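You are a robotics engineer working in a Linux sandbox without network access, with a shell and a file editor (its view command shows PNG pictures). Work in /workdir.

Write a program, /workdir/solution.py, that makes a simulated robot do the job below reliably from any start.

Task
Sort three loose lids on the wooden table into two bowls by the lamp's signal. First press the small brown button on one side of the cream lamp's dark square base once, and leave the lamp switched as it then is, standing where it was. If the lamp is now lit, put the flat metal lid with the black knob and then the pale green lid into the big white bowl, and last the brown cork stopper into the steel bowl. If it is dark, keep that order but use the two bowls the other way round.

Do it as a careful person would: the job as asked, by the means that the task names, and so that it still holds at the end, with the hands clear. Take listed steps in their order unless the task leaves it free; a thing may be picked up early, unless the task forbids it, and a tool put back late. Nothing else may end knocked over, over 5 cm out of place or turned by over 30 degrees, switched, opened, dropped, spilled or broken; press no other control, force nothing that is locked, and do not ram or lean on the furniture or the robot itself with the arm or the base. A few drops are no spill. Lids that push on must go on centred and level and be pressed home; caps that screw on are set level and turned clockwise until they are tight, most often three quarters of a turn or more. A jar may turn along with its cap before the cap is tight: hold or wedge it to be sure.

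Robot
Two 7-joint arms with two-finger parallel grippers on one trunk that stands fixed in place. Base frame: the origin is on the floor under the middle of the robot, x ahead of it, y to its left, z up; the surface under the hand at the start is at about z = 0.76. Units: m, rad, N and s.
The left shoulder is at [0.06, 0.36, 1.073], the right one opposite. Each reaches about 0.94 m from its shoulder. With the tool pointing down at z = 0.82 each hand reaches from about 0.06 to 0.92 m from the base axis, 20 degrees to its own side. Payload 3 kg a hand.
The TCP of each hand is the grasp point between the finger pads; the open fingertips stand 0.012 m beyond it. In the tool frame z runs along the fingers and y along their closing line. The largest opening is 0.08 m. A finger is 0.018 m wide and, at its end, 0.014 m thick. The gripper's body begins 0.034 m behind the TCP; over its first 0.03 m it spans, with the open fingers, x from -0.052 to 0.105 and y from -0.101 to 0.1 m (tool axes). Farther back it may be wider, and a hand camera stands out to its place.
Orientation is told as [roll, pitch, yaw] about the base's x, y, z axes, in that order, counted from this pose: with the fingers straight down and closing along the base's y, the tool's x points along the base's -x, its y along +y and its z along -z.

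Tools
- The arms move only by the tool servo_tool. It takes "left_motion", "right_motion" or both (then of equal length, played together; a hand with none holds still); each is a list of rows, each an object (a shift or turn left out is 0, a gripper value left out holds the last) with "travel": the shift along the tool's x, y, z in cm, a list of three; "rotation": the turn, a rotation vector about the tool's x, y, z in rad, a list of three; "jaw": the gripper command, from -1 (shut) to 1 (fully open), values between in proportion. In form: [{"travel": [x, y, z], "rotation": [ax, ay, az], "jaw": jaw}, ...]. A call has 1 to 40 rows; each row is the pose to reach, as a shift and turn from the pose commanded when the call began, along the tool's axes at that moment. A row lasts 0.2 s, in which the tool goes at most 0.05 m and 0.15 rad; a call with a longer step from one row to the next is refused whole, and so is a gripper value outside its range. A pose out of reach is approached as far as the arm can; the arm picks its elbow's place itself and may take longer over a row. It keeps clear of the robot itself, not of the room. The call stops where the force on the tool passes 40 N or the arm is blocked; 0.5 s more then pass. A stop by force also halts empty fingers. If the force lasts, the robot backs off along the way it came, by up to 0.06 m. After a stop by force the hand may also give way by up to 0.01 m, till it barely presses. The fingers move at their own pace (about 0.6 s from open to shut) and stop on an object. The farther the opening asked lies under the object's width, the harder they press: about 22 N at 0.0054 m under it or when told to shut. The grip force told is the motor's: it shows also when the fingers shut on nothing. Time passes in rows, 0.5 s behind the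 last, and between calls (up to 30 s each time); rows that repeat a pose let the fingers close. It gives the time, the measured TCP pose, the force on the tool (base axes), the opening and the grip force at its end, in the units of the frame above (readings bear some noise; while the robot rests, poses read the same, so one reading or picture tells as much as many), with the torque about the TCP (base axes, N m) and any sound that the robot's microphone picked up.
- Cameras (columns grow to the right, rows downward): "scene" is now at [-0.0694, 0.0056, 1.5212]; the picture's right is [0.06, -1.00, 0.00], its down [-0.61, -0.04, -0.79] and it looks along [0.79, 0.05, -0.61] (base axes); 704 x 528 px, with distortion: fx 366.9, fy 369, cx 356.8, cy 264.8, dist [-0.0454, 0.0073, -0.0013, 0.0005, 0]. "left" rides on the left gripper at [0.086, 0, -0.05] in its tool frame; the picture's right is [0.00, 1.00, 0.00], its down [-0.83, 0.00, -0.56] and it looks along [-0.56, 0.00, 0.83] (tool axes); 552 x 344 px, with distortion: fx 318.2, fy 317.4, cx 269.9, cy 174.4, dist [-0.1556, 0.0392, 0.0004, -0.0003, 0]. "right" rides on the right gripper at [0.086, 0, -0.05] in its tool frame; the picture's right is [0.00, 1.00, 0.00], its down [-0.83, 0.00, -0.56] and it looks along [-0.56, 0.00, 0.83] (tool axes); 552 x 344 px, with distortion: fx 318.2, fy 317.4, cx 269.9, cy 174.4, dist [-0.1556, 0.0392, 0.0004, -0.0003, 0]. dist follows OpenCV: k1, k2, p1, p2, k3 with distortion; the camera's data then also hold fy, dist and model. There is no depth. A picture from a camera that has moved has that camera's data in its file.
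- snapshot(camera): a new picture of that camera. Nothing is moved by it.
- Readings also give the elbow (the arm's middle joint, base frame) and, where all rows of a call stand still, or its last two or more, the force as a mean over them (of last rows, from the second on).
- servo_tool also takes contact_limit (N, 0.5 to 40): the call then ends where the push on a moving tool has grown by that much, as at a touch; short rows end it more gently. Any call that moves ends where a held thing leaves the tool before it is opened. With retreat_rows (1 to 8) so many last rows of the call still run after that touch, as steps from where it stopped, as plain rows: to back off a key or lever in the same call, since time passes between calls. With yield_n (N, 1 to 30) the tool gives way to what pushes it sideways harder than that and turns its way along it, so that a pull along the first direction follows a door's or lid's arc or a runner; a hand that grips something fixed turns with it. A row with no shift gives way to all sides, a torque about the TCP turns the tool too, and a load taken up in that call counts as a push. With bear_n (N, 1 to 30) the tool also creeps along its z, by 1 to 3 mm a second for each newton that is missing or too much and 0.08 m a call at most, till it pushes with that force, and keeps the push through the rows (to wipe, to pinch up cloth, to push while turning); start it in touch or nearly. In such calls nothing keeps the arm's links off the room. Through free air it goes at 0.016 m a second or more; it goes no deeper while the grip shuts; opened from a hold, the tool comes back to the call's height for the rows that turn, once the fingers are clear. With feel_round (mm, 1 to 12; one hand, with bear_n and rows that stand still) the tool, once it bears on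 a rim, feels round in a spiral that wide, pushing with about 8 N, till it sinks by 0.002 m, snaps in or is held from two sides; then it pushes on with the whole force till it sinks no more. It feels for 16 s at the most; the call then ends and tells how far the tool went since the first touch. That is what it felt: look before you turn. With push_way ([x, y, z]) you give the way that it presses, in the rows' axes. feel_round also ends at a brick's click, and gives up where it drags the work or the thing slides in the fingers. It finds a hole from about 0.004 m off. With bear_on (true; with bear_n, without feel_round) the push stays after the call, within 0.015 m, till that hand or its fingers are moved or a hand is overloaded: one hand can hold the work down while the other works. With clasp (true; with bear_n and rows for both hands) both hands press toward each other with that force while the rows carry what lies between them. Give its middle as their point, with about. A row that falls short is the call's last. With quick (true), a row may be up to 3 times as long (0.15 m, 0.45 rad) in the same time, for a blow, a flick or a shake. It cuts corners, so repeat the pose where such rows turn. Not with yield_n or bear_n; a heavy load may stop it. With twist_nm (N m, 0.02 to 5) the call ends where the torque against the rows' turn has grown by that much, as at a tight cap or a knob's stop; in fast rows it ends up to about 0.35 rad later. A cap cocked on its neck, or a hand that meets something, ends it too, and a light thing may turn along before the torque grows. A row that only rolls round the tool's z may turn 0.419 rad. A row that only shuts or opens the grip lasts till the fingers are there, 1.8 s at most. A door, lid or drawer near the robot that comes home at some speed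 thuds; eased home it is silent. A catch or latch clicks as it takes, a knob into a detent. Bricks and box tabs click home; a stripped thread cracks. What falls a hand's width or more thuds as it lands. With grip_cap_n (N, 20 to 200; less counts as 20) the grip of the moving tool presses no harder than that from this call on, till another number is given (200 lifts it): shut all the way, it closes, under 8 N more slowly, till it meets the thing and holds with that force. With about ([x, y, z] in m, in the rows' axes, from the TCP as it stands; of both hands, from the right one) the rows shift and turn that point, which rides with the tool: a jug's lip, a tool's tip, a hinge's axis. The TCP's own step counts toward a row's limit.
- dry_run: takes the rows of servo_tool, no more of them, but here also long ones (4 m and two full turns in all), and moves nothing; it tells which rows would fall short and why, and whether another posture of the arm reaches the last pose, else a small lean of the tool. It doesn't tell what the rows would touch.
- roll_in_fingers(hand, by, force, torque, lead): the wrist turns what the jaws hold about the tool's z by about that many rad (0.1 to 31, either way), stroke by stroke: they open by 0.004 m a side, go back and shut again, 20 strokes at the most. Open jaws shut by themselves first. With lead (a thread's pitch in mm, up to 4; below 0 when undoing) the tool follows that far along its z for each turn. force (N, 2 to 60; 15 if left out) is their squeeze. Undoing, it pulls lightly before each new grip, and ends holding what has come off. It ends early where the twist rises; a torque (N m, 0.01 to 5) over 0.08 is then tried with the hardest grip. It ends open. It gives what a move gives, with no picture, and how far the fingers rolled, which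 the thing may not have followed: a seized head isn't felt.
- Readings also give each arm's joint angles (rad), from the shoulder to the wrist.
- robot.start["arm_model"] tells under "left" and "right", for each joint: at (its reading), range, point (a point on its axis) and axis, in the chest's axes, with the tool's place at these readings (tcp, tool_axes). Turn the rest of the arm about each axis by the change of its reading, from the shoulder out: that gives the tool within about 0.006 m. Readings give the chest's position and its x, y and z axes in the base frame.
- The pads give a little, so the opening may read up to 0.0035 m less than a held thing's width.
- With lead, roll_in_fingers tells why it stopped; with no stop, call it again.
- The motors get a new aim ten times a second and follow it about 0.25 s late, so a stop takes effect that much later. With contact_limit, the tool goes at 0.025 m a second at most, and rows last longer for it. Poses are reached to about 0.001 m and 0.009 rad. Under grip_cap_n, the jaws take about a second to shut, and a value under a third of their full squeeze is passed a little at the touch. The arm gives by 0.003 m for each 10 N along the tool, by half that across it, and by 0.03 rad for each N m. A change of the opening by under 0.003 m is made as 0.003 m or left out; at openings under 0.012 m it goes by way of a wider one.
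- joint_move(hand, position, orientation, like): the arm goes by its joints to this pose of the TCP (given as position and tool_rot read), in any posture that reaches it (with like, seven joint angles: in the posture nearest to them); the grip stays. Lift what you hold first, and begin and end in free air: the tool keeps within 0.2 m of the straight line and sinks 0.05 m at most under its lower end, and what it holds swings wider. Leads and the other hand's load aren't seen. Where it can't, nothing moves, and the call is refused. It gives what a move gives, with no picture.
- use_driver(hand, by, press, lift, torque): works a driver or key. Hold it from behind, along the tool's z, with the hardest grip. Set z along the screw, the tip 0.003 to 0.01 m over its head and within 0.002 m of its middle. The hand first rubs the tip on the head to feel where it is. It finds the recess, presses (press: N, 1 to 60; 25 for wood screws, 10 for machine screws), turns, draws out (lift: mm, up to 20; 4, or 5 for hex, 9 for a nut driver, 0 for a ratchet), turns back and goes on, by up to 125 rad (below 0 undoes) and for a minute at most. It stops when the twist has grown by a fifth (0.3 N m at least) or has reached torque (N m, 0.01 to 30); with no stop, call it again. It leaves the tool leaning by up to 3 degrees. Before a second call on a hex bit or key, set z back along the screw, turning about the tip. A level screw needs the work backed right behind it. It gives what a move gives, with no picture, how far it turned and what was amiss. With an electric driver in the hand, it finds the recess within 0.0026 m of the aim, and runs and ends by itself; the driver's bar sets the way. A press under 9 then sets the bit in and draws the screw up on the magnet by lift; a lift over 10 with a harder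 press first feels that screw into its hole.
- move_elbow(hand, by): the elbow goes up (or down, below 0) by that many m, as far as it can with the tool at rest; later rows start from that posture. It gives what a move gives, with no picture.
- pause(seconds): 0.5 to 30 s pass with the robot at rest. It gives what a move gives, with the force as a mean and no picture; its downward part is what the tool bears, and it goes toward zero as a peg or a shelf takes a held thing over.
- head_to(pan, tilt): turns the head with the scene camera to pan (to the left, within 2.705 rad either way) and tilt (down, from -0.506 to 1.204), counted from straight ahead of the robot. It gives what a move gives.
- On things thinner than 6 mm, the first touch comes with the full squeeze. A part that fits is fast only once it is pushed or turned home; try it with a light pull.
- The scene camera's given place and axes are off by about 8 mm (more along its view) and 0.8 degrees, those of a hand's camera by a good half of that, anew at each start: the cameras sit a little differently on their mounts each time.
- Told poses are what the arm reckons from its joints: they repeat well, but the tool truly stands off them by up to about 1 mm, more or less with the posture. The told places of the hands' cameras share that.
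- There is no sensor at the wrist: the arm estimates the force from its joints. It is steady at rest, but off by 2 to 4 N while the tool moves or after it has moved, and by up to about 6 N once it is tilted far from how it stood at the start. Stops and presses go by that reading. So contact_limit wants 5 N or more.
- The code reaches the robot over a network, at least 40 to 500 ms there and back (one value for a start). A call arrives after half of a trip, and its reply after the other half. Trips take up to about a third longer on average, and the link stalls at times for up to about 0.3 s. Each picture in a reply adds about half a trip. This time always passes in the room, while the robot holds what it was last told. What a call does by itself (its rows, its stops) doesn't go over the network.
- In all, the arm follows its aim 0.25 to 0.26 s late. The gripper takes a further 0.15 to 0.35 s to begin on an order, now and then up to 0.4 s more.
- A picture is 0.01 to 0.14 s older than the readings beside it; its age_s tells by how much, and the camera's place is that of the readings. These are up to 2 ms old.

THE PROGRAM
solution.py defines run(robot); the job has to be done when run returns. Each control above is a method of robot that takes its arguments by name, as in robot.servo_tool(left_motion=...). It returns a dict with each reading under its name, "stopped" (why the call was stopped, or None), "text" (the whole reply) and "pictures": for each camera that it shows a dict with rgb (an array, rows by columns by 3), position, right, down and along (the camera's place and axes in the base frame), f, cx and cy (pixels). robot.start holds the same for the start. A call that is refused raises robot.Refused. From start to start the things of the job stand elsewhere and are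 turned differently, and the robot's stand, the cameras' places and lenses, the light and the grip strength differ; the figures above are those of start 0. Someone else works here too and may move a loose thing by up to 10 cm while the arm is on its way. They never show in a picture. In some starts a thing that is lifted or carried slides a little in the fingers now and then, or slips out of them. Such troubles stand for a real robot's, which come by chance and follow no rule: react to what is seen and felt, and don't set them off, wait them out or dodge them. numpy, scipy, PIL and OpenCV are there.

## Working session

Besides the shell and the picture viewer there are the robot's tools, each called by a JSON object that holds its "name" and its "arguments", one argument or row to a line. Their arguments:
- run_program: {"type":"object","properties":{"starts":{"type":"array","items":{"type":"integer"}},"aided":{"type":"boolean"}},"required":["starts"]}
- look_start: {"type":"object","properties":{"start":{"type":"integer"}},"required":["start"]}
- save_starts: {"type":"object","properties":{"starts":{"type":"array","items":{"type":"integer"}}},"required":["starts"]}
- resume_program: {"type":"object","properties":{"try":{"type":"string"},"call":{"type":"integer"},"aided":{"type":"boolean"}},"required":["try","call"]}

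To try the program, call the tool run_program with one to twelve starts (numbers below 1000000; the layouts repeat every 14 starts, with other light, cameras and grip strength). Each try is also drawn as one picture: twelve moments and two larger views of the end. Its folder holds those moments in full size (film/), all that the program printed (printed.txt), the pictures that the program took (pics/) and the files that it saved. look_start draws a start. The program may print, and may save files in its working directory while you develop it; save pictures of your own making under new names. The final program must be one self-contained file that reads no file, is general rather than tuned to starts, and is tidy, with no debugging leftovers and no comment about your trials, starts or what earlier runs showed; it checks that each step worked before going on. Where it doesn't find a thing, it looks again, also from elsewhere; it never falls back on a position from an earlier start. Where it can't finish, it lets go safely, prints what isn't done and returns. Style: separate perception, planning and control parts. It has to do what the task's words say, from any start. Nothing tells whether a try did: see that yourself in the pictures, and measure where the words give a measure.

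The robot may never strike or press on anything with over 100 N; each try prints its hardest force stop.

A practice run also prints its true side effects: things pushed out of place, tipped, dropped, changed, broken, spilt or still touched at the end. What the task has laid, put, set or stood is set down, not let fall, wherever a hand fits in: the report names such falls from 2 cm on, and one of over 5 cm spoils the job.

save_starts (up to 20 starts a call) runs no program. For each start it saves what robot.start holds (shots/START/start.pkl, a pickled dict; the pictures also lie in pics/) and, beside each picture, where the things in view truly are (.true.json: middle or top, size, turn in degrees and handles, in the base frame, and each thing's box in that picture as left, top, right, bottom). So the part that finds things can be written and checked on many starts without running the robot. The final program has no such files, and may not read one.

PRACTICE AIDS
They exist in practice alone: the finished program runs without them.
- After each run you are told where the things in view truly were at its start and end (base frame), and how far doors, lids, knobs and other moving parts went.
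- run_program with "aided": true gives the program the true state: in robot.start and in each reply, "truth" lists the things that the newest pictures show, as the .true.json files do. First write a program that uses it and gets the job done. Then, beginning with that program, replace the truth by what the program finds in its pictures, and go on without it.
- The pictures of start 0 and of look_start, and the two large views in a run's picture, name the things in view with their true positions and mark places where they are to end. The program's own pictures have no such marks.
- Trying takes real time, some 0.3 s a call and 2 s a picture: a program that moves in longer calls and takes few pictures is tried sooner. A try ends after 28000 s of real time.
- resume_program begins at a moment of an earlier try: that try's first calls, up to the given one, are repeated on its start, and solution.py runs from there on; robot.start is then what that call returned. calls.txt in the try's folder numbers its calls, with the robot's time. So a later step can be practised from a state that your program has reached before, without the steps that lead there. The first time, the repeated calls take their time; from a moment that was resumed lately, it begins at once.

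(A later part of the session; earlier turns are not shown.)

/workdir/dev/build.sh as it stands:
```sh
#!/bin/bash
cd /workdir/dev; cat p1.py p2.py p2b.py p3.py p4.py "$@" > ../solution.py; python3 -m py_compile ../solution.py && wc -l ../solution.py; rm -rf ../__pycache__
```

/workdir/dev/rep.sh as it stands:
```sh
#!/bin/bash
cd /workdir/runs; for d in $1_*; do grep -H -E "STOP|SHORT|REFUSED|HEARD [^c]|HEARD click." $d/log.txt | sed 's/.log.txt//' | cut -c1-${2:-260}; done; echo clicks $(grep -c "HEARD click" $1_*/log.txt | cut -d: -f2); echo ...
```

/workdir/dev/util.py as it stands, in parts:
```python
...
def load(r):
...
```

View /workdir/pics/z.png

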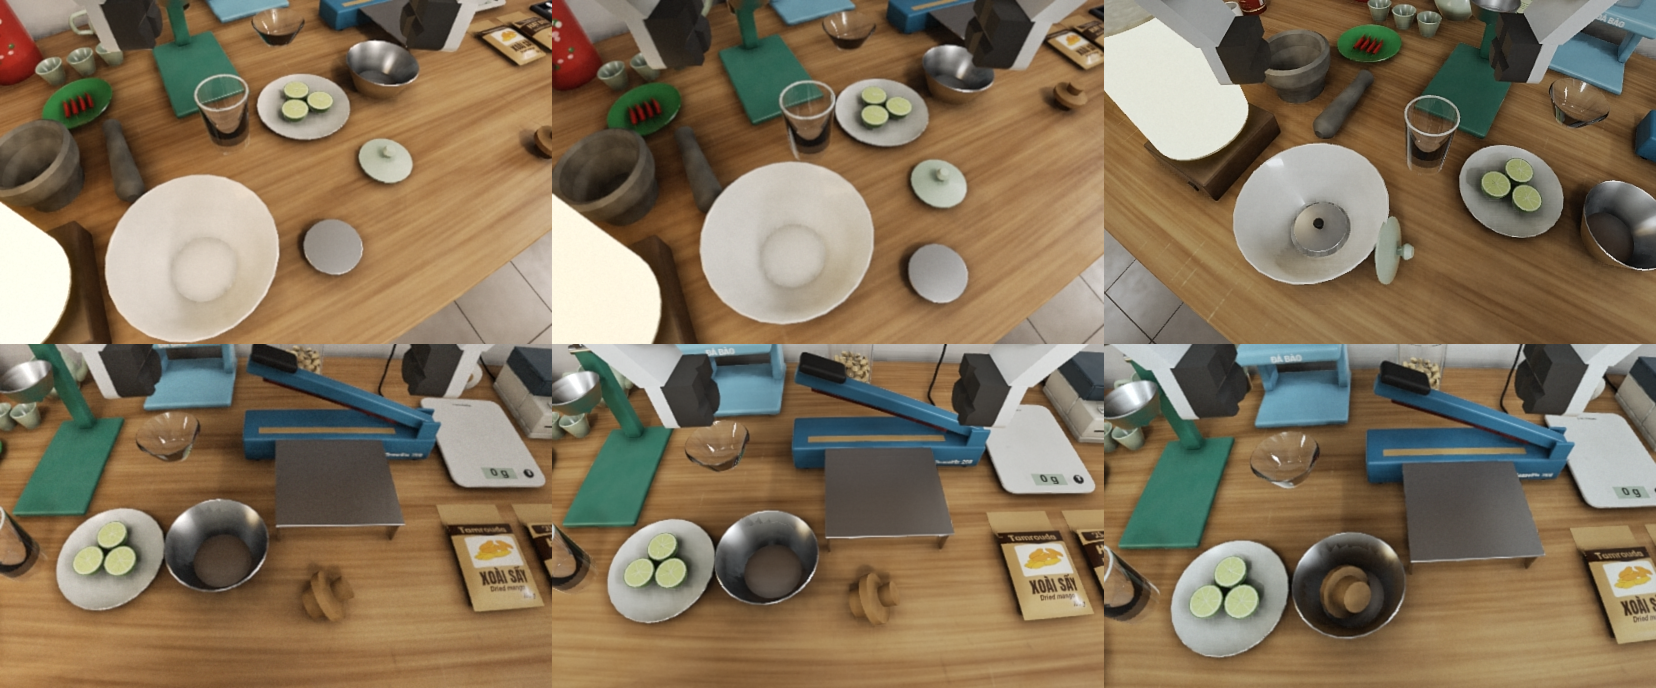

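```bash
cd /workdir/dev; ./build.sh tail.py
```

```text
1445 ../solution.py
```

{"name": "run_program", "arguments": {
  "starts": [38,39,40,41,42,43,44,45,46,47,48,49]
}}

```text
start 38: the program ran to its end; ended at 222 s after 99 calls; force stops 0; side effects: none; picture: runs/016_start38/film.png
truly, at the start (base frame, m): night lamp button middle [0.642, 0.29, 0.782], slid to -0.0 (shut 0.0, open 0.002); phin lid middle [0.581, -0.022, 0.769], turned -4.0 degrees; noodle bowl middle [0.72, 0.12, 0.796], turned 0.0 degrees; teapot lid middle [0.679, -0.143, 0.777], turned -154.0 degrees; flask cork middle [0.618, -0.248, 0.785], turned 96.0 degrees; steel weighing bowl middle [0.87, -0.25, 0.786], turned 3.0 degrees; rechargeable night lamp middle [0.72, 0.33, 0.887], turned -90.0 degrees; juice glass middle [0.86, 0.03, 0.81], turned 11.0 degrees; lime half middle [0.857, -0.123, 0.774], turned -11.0 degrees; stone pestle middle [0.89, 0.192, 0.778], turned 4.0 degrees
truly, at the end (base frame, m): night lamp button middle [0.645, 0.289, 0.782], slid to -0.0 (shut 0.0, open 0.002); phin lid middle [0.72, 0.121, 0.773], turned -12.0 degrees; noodle bowl middle [0.72, 0.12, 0.796], turned 0.0 degrees; teapot lid middle [0.721, 0.119, 0.799], turned -179.0 degrees; flask cork middle [0.871, -0.25, 0.789], turned 93.0 degrees; steel weighing bowl middle [0.87, -0.25, 0.786], turned 3.0 degrees
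truly, parts that move: night lamp button slides from 0 (shut) to 2 (open) mm: -0 at the start, -0 to -0 on the way, -0 at the end; citrus press lever turns from 0 (shut) to 80 (open) degrees: 0 at the start, 0 to 0 on the way, 0 at the end; sealer arm turns from 0 (shut) to 20 (open) degrees: -0 at the start, -0 to -0 on the way, -0 at the end; sealer time dial turns from 0 (shut) to 180 (open) degrees: 0 at the start, 0 to 0 on the way, 0 at the end
The lamp is now lit.
The metal lid is in the white bowl.
Moving the green lid: it is no longer where it was.
The green lid is in the white bowl.
The cork stopper is in the steel bowl.
The job is done.

start 39: the program ran to its end; ended at 212 s after 92 calls; force stops 0; side effects: none; picture: runs/016_start39/film.png
truly, at the start (base frame, m): night lamp button middle [0.642, 0.24, 0.782], slid to -0.0 (shut 0.0, open 0.002); phin lid middle [0.591, -0.146, 0.769], turned 148.0 degrees; noodle bowl middle [0.627, 0.033, 0.796], turned 87.0 degrees; teapot lid middle [0.702, -0.197, 0.777], turned -110.0 degrees; flask cork middle [0.75, -0.502, 0.785], turned -58.0 degrees; steel weighing bowl middle [0.87, -0.3, 0.786], turned 3.0 degrees; rechargeable night lamp middle [0.72, 0.28, 0.887], turned -90.0 degrees
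truly, at the end (base frame, m): phin lid middle [0.629, 0.033, 0.773], turned 76.0 degrees; noodle bowl middle [0.627, 0.033, 0.796], turned 87.0 degrees; teapot lid middle [0.627, 0.034, 0.799], turned -102.0 degrees; flask cork middle [0.869, -0.299, 0.789], turned -30.0 degrees; steel weighing bowl middle [0.87, -0.3, 0.786], turned 3.0 degrees
truly, parts that move: night lamp button slides from 0 (shut) to 2 (open) mm: -0 at the start, -0 to -0 on the way, -0 at the end; citrus press lever turns from 0 (shut) to 80 (open) degrees: 0 at the start, 0 to 0 on the way, 0 at the end; sealer arm turns from 0 (shut) to 20 (open) degrees: -0 at the start, -0 to -0 on the way, -0 at the end; packing scale tare button slides from 0 (shut) to 2 (open) mm: -0 at the start, -0 to -0 on the way, -0 at the end; calculator clear key slides from 0 (shut) to 2 (open) mm: -0 at the start, -0 to -0 on the way, -0 at the end; calculator one key slides from 0 (shut) to 2 (open) mm: -0 at the start, -0 to -0 on the way, -0 at the end; sealer time dial turns from 0 (shut) to 180 (open) degrees: 0 at the start, 0 to 0 on the way, 0 at the end
The lamp is now lit.
The metal lid is in the white bowl.
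The green lid is in the white bowl.
The cork stopper is in the steel bowl.
The job is done.

start 40: the program ran to its end; ended at 193 s after 91 calls; force stops 0; side effects: none; picture: runs/016_start40/film.png
truly, at the start (base frame, m): night lamp button middle [0.642, 0.24, 0.782], slid to -0.0 (shut 0.0, open 0.002); phin lid middle [0.572, -0.16, 0.769], turned -86.0 degrees; noodle bowl middle [0.72, 0.07, 0.796], turned 0.0 degrees; teapot lid middle [0.71, -0.205, 0.777], turned -95.0 degrees; flask cork middle [0.655, -0.314, 0.785], turned -77.0 degrees; steel weighing bowl middle [0.793, -0.357, 0.786], turned 6.0 degrees; rechargeable night lamp middle [0.72, 0.28, 0.887], turned -90.0 degrees
truly, at the end (base frame, m): phin lid middle [0.72, 0.069, 0.773], turned 31.0 degrees; noodle bowl middle [0.72, 0.07, 0.796], turned 0.0 degrees; teapot lid middle [0.719, 0.069, 0.799], turned -100.0 degrees; flask cork middle [0.793, -0.356, 0.789], turned -106.0 degrees; steel weighing bowl middle [0.793, -0.357, 0.786], turned 5.0 degrees
truly, parts that move: night lamp button slides from 0 (shut) to 2 (open) mm: -0 at the start, -0 to -0 on the way, -0 at the end; citrus press lever turns from 0 (shut) to 80 (open) degrees: 0 at the start, 0 to 0 on the way, 0 at the end; sealer arm turns from 0 (shut) to 20 (open) degrees: -0 at the start, -0 to -0 on the way, -0 at the end
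The lamp is now lit.
The metal lid is in the white bowl.
The green lid is in the white bowl.
The cork stopper is in the steel bowl.
The job is done.

start 41: the program ran to its end; ended at 193 s after 91 calls; force stops 0; side effects: none; picture: runs/016_start41/film.png
truly, at the start (base frame, m): night lamp button middle [0.692, 0.24, 0.782], slid to -0.0 (shut 0.0, open 0.002); phin lid middle [0.611, -0.13, 0.769], turned -13.0 degrees; noodle bowl middle [0.77, 0.07, 0.796], turned 0.0 degrees; teapot lid middle [0.688, -0.234, 0.777], turned -84.0 degrees; flask cork middle [0.886, -0.452, 0.785], turned -106.0 degrees; steel weighing bowl middle [0.92, -0.3, 0.786], turned 3.0 degrees; rechargeable night lamp middle [0.77, 0.28, 0.887], turned -90.0 degrees
truly, at the end (base frame, m): phin lid middle [0.77, 0.07, 0.773], turned -42.0 degrees; noodle bowl middle [0.77, 0.07, 0.796], turned 0.0 degrees; teapot lid middle [0.77, 0.07, 0.799], turned -88.0 degrees; flask cork middle [0.922, -0.3, 0.789], turned -131.0 degrees; steel weighing bowl middle [0.92, -0.3, 0.786], turned 3.0 degrees
truly, parts that move: night lamp button slides from 0 (shut) to 2 (open) mm: -0 at the start, -0 to -0 on the way, -0 at the end; citrus press lever turns from 0 (shut) to 80 (open) degrees: 0 at the start, 0 to 0 on the way, 0 at the end; sealer arm turns from 0 (shut) to 20 (open) degrees: -0 at the start, -0 to -0 on the way, -0 at the end; packing scale tare button slides from 0 (shut) to 2 (open) mm: -0 at the start, -0 to -0 on the way, -0 at the end; ice shaver crank turns from 0 (shut) to 360 (open) degrees: -0 at the start, -0 to -0 on the way, -0 at the end
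The lamp is now lit.
The metal lid is in the white bowl.
The green lid is in the white bowl.
The cork stopper is in the steel bowl.
The job is done.

start 42: the program ran to its end; ended at 203 s after 92 calls; force stops 0; side effects: none; picture: runs/016_start42/film.png
truly, at the start (base frame, m): night lamp button middle [0.692, 0.29, 0.782], slid to -0.0 (shut 0.0, open 0.002); phin lid middle [0.688, -0.057, 0.769], turned 82.0 degrees; noodle bowl middle [0.738, 0.13, 0.796], turned -95.0 degrees; teapot lid middle [0.772, -0.156, 0.777], turned -96.0 degrees; flask cork middle [0.67, -0.419, 0.785], turned -96.0 degrees; steel weighing bowl middle [0.92, -0.25, 0.786], turned 3.0 degrees; rechargeable night lamp middle [0.77, 0.33, 0.887], turned -90.0 degrees
truly, at the end (base frame, m): night lamp button middle [0.695, 0.29, 0.782], slid to -0.0 (shut 0.0, open 0.002); phin lid middle [0.739, 0.13, 0.773], turned -144.0 degrees; noodle bowl middle [0.738, 0.13, 0.796], turned -95.0 degrees; teapot lid middle [0.739, 0.13, 0.799], turned -124.0 degrees; flask cork middle [0.922, -0.249, 0.789], turned -35.0 degrees; steel weighing bowl middle [0.92, -0.25, 0.786], turned 3.0 degrees
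truly, parts that move: night lamp button slides from 0 (shut) to 2 (open) mm: -0 at the start, -0 to -0 on the way, -0 at the end; citrus press lever turns from 0 (shut) to 80 (open) degrees: 0 at the start, 0 to 0 on the way, 0 at the end; sealer arm turns from 0 (shut) to 20 (open) degrees: -0 at the start, -0 to -0 on the way, -0 at the end
The lamp is now lit.
The metal lid is in the white bowl.
The green lid is in the white bowl.
The cork stopper is in the steel bowl.
The job is done.

start 43: the program ran to its end; ended at 288 s after 143 calls; force stops 0; side effects: none; picture: runs/016_start43/film.png
truly, at the start (base frame, m): night lamp button middle [0.692, 0.39, 0.782], slid to -0.0 (shut 0.0, open 0.002); phin lid middle [0.617, -0.014, 0.769], turned 64.0 degrees; noodle bowl middle [0.77, 0.22, 0.796], turned 0.0 degrees; teapot lid middle [0.735, -0.051, 0.777], turned 62.0 degrees; flask cork middle [0.667, -0.382, 0.785], turned 111.0 degrees; steel weighing bowl middle [0.92, -0.15, 0.786], turned 3.0 degrees; rechargeable night lamp middle [0.77, 0.43, 0.887], turned -90.0 degrees
truly, at the end (base frame, m): night lamp button middle [0.695, 0.389, 0.782], slid to -0.0 (shut 0.0, open 0.002); noodle bowl middle [0.77, 0.22, 0.796], turned 0.0 degrees; teapot lid middle [0.769, 0.221, 0.799], turned 69.0 degrees; flask cork middle [0.921, -0.152, 0.789], turned 162.0 degrees; steel weighing bowl middle [0.92, -0.15, 0.786], turned 3.0 degrees
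truly, parts that move: night lamp button slides from 0 (shut) to 2 (open) mm: -0 at the start, -0 to -0 on the way, -0 at the end; citrus press lever turns from 0 (shut) to 80 (open) degrees: 0 at the start, 0 to 0 on the way, 0 at the end; sealer arm turns from 0 (shut) to 20 (open) degrees: -0 at the start, -0 to -0 on the way, -0 at the end; calculator clear key slides from 0 (shut) to 2 (open) mm: -0 at the start, -0 to -0 on the way, -0 at the end; calculator one key slides from 0 (shut) to 2 (open) mm: -0 at the start, -0 to -0 on the way, -0 at the end; calculator zero key slides from 0 (shut) to 2 (open) mm: -0 at the start, -0 to -0 on the way, -0 at the end; calculator four key slides from 0 (shut) to 2 (open) mm: -0 at the start, -0 to -0 on the way, -0 at the end; sealer time dial turns from 0 (shut) to 180 (open) degrees: 0 at the start, 0 to 0 on the way, 0 at the end
The lamp is now lit.
The metal lid is in the white bowl.
The green lid is in the white bowl.
Moving the cork stopper: the steel bowl is no longer where it was.
Moving the cork stopper: the steel bowl is no longer where it was.
The cork stopper is in the steel bowl.
The job is done.

start 44: the program ran to its end; ended at 195 s after 92 calls; force stops 0; side effects: none; picture: runs/016_start44/film.png
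truly, at the start (base frame, m): night lamp button middle [0.642, 0.29, 0.782], slid to -0.0 (shut 0.0, open 0.002); phin lid middle [0.6, -0.104, 0.769], turned -172.0 degrees; noodle bowl middle [0.692, 0.1, 0.796], turned 90.0 degrees; teapot lid middle [0.72, -0.13, 0.777], turned 0.0 degrees; flask cork middle [0.591, -0.435, 0.785], turned 145.0 degrees; steel weighing bowl middle [0.87, -0.25, 0.786], turned 3.0 degrees; rechargeable night lamp middle [0.72, 0.33, 0.887], turned -90.0 degrees; juice glass middle [0.86, 0.03, 0.81], turned 11.0 degrees; stone pestle middle [0.89, 0.192, 0.778], turned 4.0 degrees
truly, at the end (base frame, m): phin lid middle [0.693, 0.1, 0.773], turned -88.0 degrees; noodle bowl middle [0.692, 0.1, 0.796], turned 90.0 degrees; teapot lid middle [0.693, 0.099, 0.799], turned -7.0 degrees; flask cork middle [0.874, -0.253, 0.789], turned 149.0 degrees; steel weighing bowl middle [0.87, -0.25, 0.786], turned 3.0 degrees
truly, parts that move: night lamp button slides from 0 (shut) to 2 (open) mm: -0 at the start, -0 to -0 on the way, -0 at the end; citrus press lever turns from 0 (shut) to 80 (open) degrees: 0 at the start, 0 to 0 on the way, 0 at the end; sealer arm turns from 0 (shut) to 20 (open) degrees: -0 at the start, -0 to -0 on the way, -0 at the end; sealer time dial turns from 0 (shut) to 180 (open) degrees: 0 at the start, 0 to 0 on the way, 0 at the end
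The lamp is now lit.
The metal lid is in the white bowl.
The green lid is in the white bowl.
The cork stopper is in the steel bowl.
The job is done.

start 45: the program ran to its end; ended at 228 s after 101 calls; force stops 0; side effects: none; picture: runs/016_start45/film.png
truly, at the start (base frame, m): night lamp button middle [0.642, 0.24, 0.782], slid to -0.0 (shut 0.0, open 0.002); phin lid middle [0.613, -0.098, 0.769], turned 37.0 degrees; noodle bowl middle [0.697, 0.065, 0.796], turned 85.0 degrees; teapot lid middle [0.72, -0.18, 0.777], turned 0.0 degrees; flask cork middle [0.717, -0.513, 0.785], turned -57.0 degrees; steel weighing bowl middle [0.87, -0.3, 0.786], turned 3.0 degrees; rechargeable night lamp middle [0.72, 0.28, 0.887], turned -90.0 degrees; juice glass middle [0.86, -0.02, 0.81], turned 11.0 degrees; stone pestle middle [0.89, 0.142, 0.778], turned 4.0 degrees; stone mortar middle [0.9, 0.25, 0.8], turned 0.0 degrees; citrus press lever middle [1.102, -0.02, 1.071], turned to 0.0 degrees (shut 0.0, open 80.0); lime half middle [0.857, -0.127, 0.774], turned -9.0 degrees
truly, at the end (base frame, m): phin lid middle [0.699, 0.064, 0.773], turned -143.0 degrees; noodle bowl middle [0.697, 0.065, 0.796], turned 85.0 degrees; teapot lid middle [0.699, 0.064, 0.799], turned -18.0 degrees; flask cork middle [0.868, -0.3, 0.789], turned -27.0 degrees; steel weighing bowl middle [0.87, -0.3, 0.786], turned 3.0 degrees
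truly, parts that move: night lamp button slides from 0 (shut) to 2 (open) mm: -0 at the start, -0 to -0 on the way, -0 at the end; citrus press lever turns from 0 (shut) to 80 (open) degrees: 0 at the start, 0 to 0 on the way, 0 at the end; sealer arm turns from 0 (shut) to 20 (open) degrees: -0 at the start, -0 to -0 on the way, -0 at the end; packing scale tare button slides from 0 (shut) to 2 (open) mm: -0 at the start, -0 to -0 on the way, -0 at the end; calculator clear key slides from 0 (shut) to 2 (open) mm: -0 at the start, -0 to -0 on the way, -0 at the end; calculator one key slides from 0 (shut) to 2 (open) mm: -0 at the start, -0 to -0 on the way, -0 at the end; sealer time dial turns from 0 (shut) to 180 (open) degrees: 0 at the start, 0 to 0 on the way, 0 at the end
The lamp is now lit.
Moving the metal lid: it is no longer where it was.
The metal lid is in the white bowl.
The green lid is in the white bowl.
The cork stopper is in the steel bowl.
The job is done.

start 46: the program ran to its end; ended at 202 s after 100 calls; force stops 0; side effects: none; picture: runs/016_start46/film.png
truly, at the start (base frame, m): night lamp button middle [0.642, 0.24, 0.782], slid to -0.0 (shut 0.0, open 0.002); phin lid middle [0.574, -0.143, 0.769], turned -171.0 degrees; noodle bowl middle [0.617, 0.026, 0.796], turned 110.0 degrees; teapot lid middle [0.679, -0.213, 0.777], turned -5.0 degrees; flask cork middle [0.751, -0.485, 0.785], turned -56.0 degrees; steel weighing bowl middle [0.87, -0.3, 0.786], turned 3.0 degrees; rechargeable night lamp middle [0.72, 0.28, 0.887], turned -90.0 degrees
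truly, at the end (base frame, m): phin lid middle [0.618, 0.027, 0.773], turned 165.0 degrees; noodle bowl middle [0.617, 0.026, 0.796], turned 110.0 degrees; teapot lid middle [0.618, 0.027, 0.799], turned 28.0 degrees; flask cork middle [0.871, -0.299, 0.789], turned -30.0 degrees; steel weighing bowl middle [0.87, -0.3, 0.786], turned 3.0 degrees
truly, parts that move: night lamp button slides from 0 (shut) to 2 (open) mm: -0 at the start, -0 to -0 on the way, -0 at the end; sealer arm turns from 0 (shut) to 20 (open) degrees: -0 at the start, -0 to -0 on the way, -0 at the end; citrus press lever turns from 0 (shut) to 80 (open) degrees: 0 at the start, 0 to 0 on the way, 0 at the end; packing scale tare button slides from 0 (shut) to 2 (open) mm: -0 at the start, -0 to -0 on the way, -0 at the end; calculator clear key slides from 0 (shut) to 2 (open) mm: -0 at the start, -0 to -0 on the way, -0 at the end; sealer time dial turns from 0 (shut) to 180 (open) degrees: 0 at the start, 0 to 0 on the way, 0 at the end; calculator one key slides from 0 (shut) to 2 (open) mm: -0 at the start, -0 to -0 on the way, -0 at the end
The lamp is now lit.
Moving the metal lid: it is no longer where it was.
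The metal lid is in the white bowl.
The green lid is in the white bowl.
The cork stopper is in the steel bowl.
The job is done.

start 47: the program ran to its end; ended at 195 s after 91 calls; force stops 0; side effects: none; picture: runs/016_start47/film.png
truly, at the start (base frame, m): night lamp button middle [0.642, 0.19, 0.782], slid to -0.0 (shut 0.0, open 0.002); phin lid middle [0.568, -0.096, 0.769], turned -81.0 degrees; noodle bowl middle [0.72, 0.02, 0.796], turned 0.0 degrees; teapot lid middle [0.699, -0.234, 0.777], turned -82.0 degrees; flask cork middle [0.815, -0.471, 0.785], turned -105.0 degrees; steel weighing bowl middle [0.87, -0.35, 0.786], turned 3.0 degrees; rechargeable night lamp middle [0.72, 0.23, 0.887], turned -90.0 degrees
truly, at the end (base frame, m): phin lid middle [0.72, 0.02, 0.773], turned -6.0 degrees; noodle bowl middle [0.72, 0.02, 0.796], turned 0.0 degrees; teapot lid middle [0.72, 0.02, 0.799], turned -87.0 degrees; flask cork middle [0.87, -0.35, 0.789], turned -84.0 degrees; steel weighing bowl middle [0.87, -0.35, 0.786], turned 3.0 degrees
truly, parts that move: night lamp button slides from 0 (shut) to 2 (open) mm: -0 at the start, -0 to -0 on the way, -0 at the end; citrus press lever turns from 0 (shut) to 80 (open) degrees: 0 at the start, 0 to 0 on the way, 0 at the end; sealer arm turns from 0 (shut) to 20 (open) degrees: -0 at the start, -0 to -0 on the way, -0 at the end; packing scale tare button slides from 0 (shut) to 2 (open) mm: -0 at the start, -0 to -0 on the way, -0 at the end; sealer time dial turns from 0 (shut) to 180 (open) degrees: 0 at the start, 0 to 0 on the way, 0 at the end
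The lamp is now lit.
The metal lid is in the white bowl.
The green lid is in the white bowl.
The cork stopper is in the steel bowl.
The job is done.

start 48: the program ran to its end; ended at 213 s after 99 calls; force stops 0; side effects: none; picture: runs/016_start48/film.png
truly, at the start (base frame, m): night lamp button middle [0.642, 0.19, 0.782], slid to -0.0 (shut 0.0, open 0.002); phin lid middle [0.687, -0.122, 0.769], turned 85.0 degrees; noodle bowl middle [0.72, 0.02, 0.796], turned 0.0 degrees; teapot lid middle [0.73, -0.338, 0.777], turned 88.0 degrees; flask cork middle [0.711, -0.584, 0.785], turned -70.0 degrees; steel weighing bowl middle [0.81, -0.453, 0.786], turned 179.0 degrees; rechargeable night lamp middle [0.72, 0.23, 0.887], turned -90.0 degrees
truly, at the end (base frame, m): phin lid middle [0.721, 0.019, 0.773], turned 148.0 degrees; noodle bowl middle [0.72, 0.02, 0.796], turned 0.0 degrees; teapot lid middle [0.719, 0.02, 0.799], turned 104.0 degrees; flask cork middle [0.81, -0.451, 0.789], turned -70.0 degrees; steel weighing bowl middle [0.81, -0.453, 0.786], turned 179.0 degrees
truly, parts that move: night lamp button slides from 0 (shut) to 2 (open) mm: -0 at the start, -0 to -0 on the way, -0 at the end; citrus press lever turns from 0 (shut) to 80 (open) degrees: 0 at the start, 0 to 0 on the way, 0 at the end; sealer arm turns from 0 (shut) to 20 (open) degrees: -0 at the start, -0 to -0 on the way, -0 at the end; calculator clear key slides from 0 (shut) to 2 (open) mm: -0 at the start, -0 to -0 on the way, -0 at the end; packing scale tare button slides from 0 (shut) to 2 (open) mm: -0 at the start, -0 to -0 on the way, -0 at the end; calculator one key slides from 0 (shut) to 2 (open) mm: -0 at the start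, -0 to -0 on the way, -0 at the end; calculator four key slides from 0 (shut) to 2 (open) mm: -0 at the start, -0 to -0 on the way, -0 at the end; calculator zero key slides from 0 (shut) to 2 (open) mm: -0 at the start, -0 to -0 on the way, -0 at the end
The lamp is now lit.
Moving the metal lid: it is no longer where it was.
The metal lid is in the white bowl.
The green lid is in the white bowl.
The cork stopper is in the steel bowl.
The job is done.

start 49: the program ran to its end; ended at 212 s after 91 calls; force stops 0; side effects: none; picture: runs/016_start49/film.png
truly, at the start (base frame, m): night lamp button middle [0.642, 0.24, 0.782], slid to -0.0 (shut 0.0, open 0.002); phin lid middle [0.65, -0.078, 0.769], turned -113.0 degrees; noodle bowl middle [0.72, 0.07, 0.796], turned 0.0 degrees; teapot lid middle [0.708, -0.196, 0.777], turned -113.0 degrees; flask cork middle [0.743, -0.33, 0.785], turned -5.0 degrees; steel weighing bowl middle [0.87, -0.3, 0.786], turned 3.0 degrees; rechargeable night lamp middle [0.72, 0.28, 0.887], turned -90.0 degrees; lime half middle [0.857, -0.173, 0.774], turned -11.0 degrees; lime half middle [0.857, -0.127, 0.774], turned -9.0 degrees; lime saucer middle [0.87, -0.15, 0.768], turned -10.0 degrees; lime half middle [0.896, -0.15, 0.774], turned 10.0 degrees
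truly, at the end (base frame, m): phin lid middle [0.72, 0.07, 0.773], turned -58.0 degrees; noodle bowl middle [0.72, 0.07, 0.796], turned 0.0 degrees; teapot lid middle [0.72, 0.07, 0.799], turned -94.0 degrees; flask cork middle [0.871, -0.3, 0.789], turned -3.0 degrees; steel weighing bowl middle [0.87, -0.3, 0.786], turned 3.0 degrees
truly, parts that move: night lamp button slides from 0 (shut) to 2 (open) mm: -0 at the start, -0 to -0 on the way, -0 at the end; citrus press lever turns from 0 (shut) to 80 (open) degrees: 0 at the start, 0 to 0 on the way, 0 at the end; sealer arm turns from 0 (shut) to 20 (open) degrees: -0 at the start, -0 to -0 on the way, -0 at the end; sealer time dial turns from 0 (shut) to 180 (open) degrees: 0 at the start, 0 to 0 on the way, 0 at the end
The lamp is now lit.
The metal lid is in the white bowl.
The green lid is in the white bowl.
The cork stopper is in the steel bowl.
The job is done.
```

```bash
cd /workdir/dev; ./rep.sh 016
```

```text
clicks 1 1 1 1 1 1 1 1 1 1 1 1
jointmoves 0 1 0 0 1 0 1 1 1 0 0 0
surveys 4 4 4 4 4 4 4 4 4 4 4 4
```

```bash
cd /workdir; awk '/green lid is in/{f=1} f' runs/016_start43/log.txt | grep -E "^   |SNAP|PRINT|carry" | cut -c1-150 | head -60; python3 - <<'E'
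import pickle,sys,numpy as np,cv2
R=pickle.load(open(f'runs/016_start43/rec.pkl','rb'))['shots']
L=[x for x in R if x['tag']=='set_in'][2:]
ims=[x['pic']['rgb'][::-1,::-1,::-1] for x in L]
while len(ims)<6: ims.append(ims[0]*0)
cv2.imwrite('pics/z.png',np.vstack([np.hstack(ims[:3]),np.hstack(ims[3:6])]))
E
```

```text
PRINT The green lid is in the white bowl.
SNAP 22 right locate/looks_at/look_from
   tracked update steel bowl [0.9214, -0.1474, 0.76] tilt 0 score 1.10 cpu 0.1
SNAP 23 right locate/looks_at/look_from
   best_fit update cork stopper [0.6679, -0.3805, 0.76] tilt 0 score 0.96 cpu 0.1
   plan_transfer put_into right at [0.6679, -0.3805, 0.8109] yaw 130 lean -42 | None cpu 0.2
SNAP 24 right pick_up
   tracked pick_up cork stopper [0.6673, -0.3836, 0.76] tilt 0 score 1.11 cpu 0.1
SNAP 25 right pick_up
   tracked pick_up cork stopper [0.6678, -0.3831, 0.76] tilt 0 score 1.08 cpu 0.1
   plan_release set_in 1.2776 | at [0.9214, -0.1474, 0.8149] yaw 182 lean -42 cpu 0.0
   plan_carry carry [0.1, 0.1, 0.1, 0.1, 0.1, 0.1, 0.1, 0.19, 0.19, 0.19, 0.19, 0.19, 0.19, 0.19, 0.19] cpu 0.1
r t 158.3 set_in/carry [0.9217, -0.1476, 0.9464] [-1.4, -1.3, -2.2] 0.0264 42.1 q [0.1, 1.1, 0.3, 1.0, -0.8, 0.4, -2.4] 
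SNAP 26 right set_in
   tracked set_in None cpu 0.1
SNAP 27 right set_in
   tracked update steel bowl [0.9227, -0.1514, 0.76] tilt 0 score 0.80 cpu 0.1
   plan_release set_in 1.2876 | at [0.9227, -0.1514, 0.8149] yaw 194 lean -42 cpu 0.0
   plan_carry carry [0.16, 0.16, 0.16] cpu 0.0
r t 162.4 set_in/carry [0.9222, -0.1511, 0.9165] [-1.8, -0.8, -1.3] 0.0264 41.8 q [-0.0, 1.1, 0.4, 1.0, -0.7, 0.3, -2.8] 
SNAP 28 right set_in
   tracked set_in None cpu 0.1
SNAP 29 right set_in
   tracked update steel bowl [0.9227, -0.1509, 0.76] tilt 0 score 0.76 cpu 0.1
   plan_release set_in 1.2944 | at [0.9227, -0.1509, 0.8149] yaw 194 lean -42 cpu 0.0
   plan_carry carry [0.16, 0.16] cpu 0.0
r t 166.1 set_in/carry [0.9236, -0.1507, 0.916] [-2.4, -0.3, -2.3] 0.0264 42.1 q [-0.0, 1.1, 0.4, 1.0, -0.7, 0.4, -2.8] 
SNAP 30 right set_in
   tracked set_in None cpu 0.1
SNAP 31 right set_in
   tracked update None cpu 0.1
   best_fit update None cpu 0.1
   plan_release set_on 0.4834 | at [0.66, -0.4, 0.8109] yaw 128 lean -42 cpu 0.0
   plan_carry carry [0.17, 0.17, 0.19, 0.19, 0.19, 0.19, 0.19, 0.19, 0.19, 0.19, 0.19, 0.19, 0.19, 0.19, 0.19, 0.19] cpu 0.1
r t 173.0 set_in/free_hand/set_on/carry [0.6613, -0.4015, 0.9466] [-0.3, -1.0, -2.4] 0.0264 41.9 q [0.2, 0.2, -0.2, 2.2, -1.2, 0.5, -1.2] 
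SNAP 32 right set_in/locate/looks_at/look_from
   tracked update steel bowl [0.9211, -0.1474, 0.76] tilt 0 score 1.09 cpu 0.1
PRINT Moving the cork stopper: the steel bowl is no longer where it was.
SNAP 33 right locate/looks_at/look_from
   best_fit update cork stopper [0.6593, -0.397, 0.76] tilt 0 score 0.93 cpu 0.1
   plan_transfer put_into right at [0.6593, -0.397, 0.8109] yaw 128 lean -42 | None cpu 0.2
SNAP 34 right pick_up
   tracked pick_up cork stopper [0.6586, -0.3997, 0.76] tilt 0 score 1.17 cpu 0.1
SNAP 35 right pick_up
   tracked pick_up cork stopper [0.6592, -0.3996, 0.76] tilt 0 score 1.13 cpu 0.1
   plan_release set_in 1.2708 | at [0.9211, -0.1474, 0.8149] yaw 182 lean -42 cpu 0.0
   plan_carry carry [0.1, 0.1, 0.1, 0.1, 0.1, 0.1, 0.1, 0.1, 0.19, 0.19, 0.19, 0.19, 0.19, 0.19, 0.19, 0.19] cpu 0.1
r t 213.8 set_in/carry [0.921, -0.147, 0.946] [-1.1, -1.4, -1.1] 0.0264 41.6 q [0.0, 1.1, 0.3, 1.0, -0.8, 0.4, -2.4] 
SNAP 36 right set_in
   tracked set_in None cpu 0.1
SNAP 37 right set_in
   tracked update None cpu 0.1
   best_fit update None cpu 0.1
   plan_release set_on 0.482 | at [0.66, -0.4, 0.8109] yaw 128 lean -42 cpu 0.0
   plan_carry carry [0.17, 0.17, 0.19, 0.19, 0.19, 0.19, 0.19, 0.19, 0.19, 0.19, 0.19, 0.19, 0.19, 0.19, 0.19, 0.19] cpu 0.1
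r t 220.2 set_in/free_hand/set_on/carry [0.6604, -0.401, 0.946] [0.1, -0.6, -2.9] 0.0264 42.4 q [0.1, 0.2, -0.1, 2.2, -1.2, 0.6, -1.2] 
SNAP 38 right set_in/locate/looks_at/look_from
   tracked update steel bowl [0.921, -0.1476, 0.76] tilt 0 score 1.11 cpu 0.1
PRINT Moving the cork stopper: the steel bowl is no longer where it was.
SNAP 39 right locate/looks_at/look_from
```

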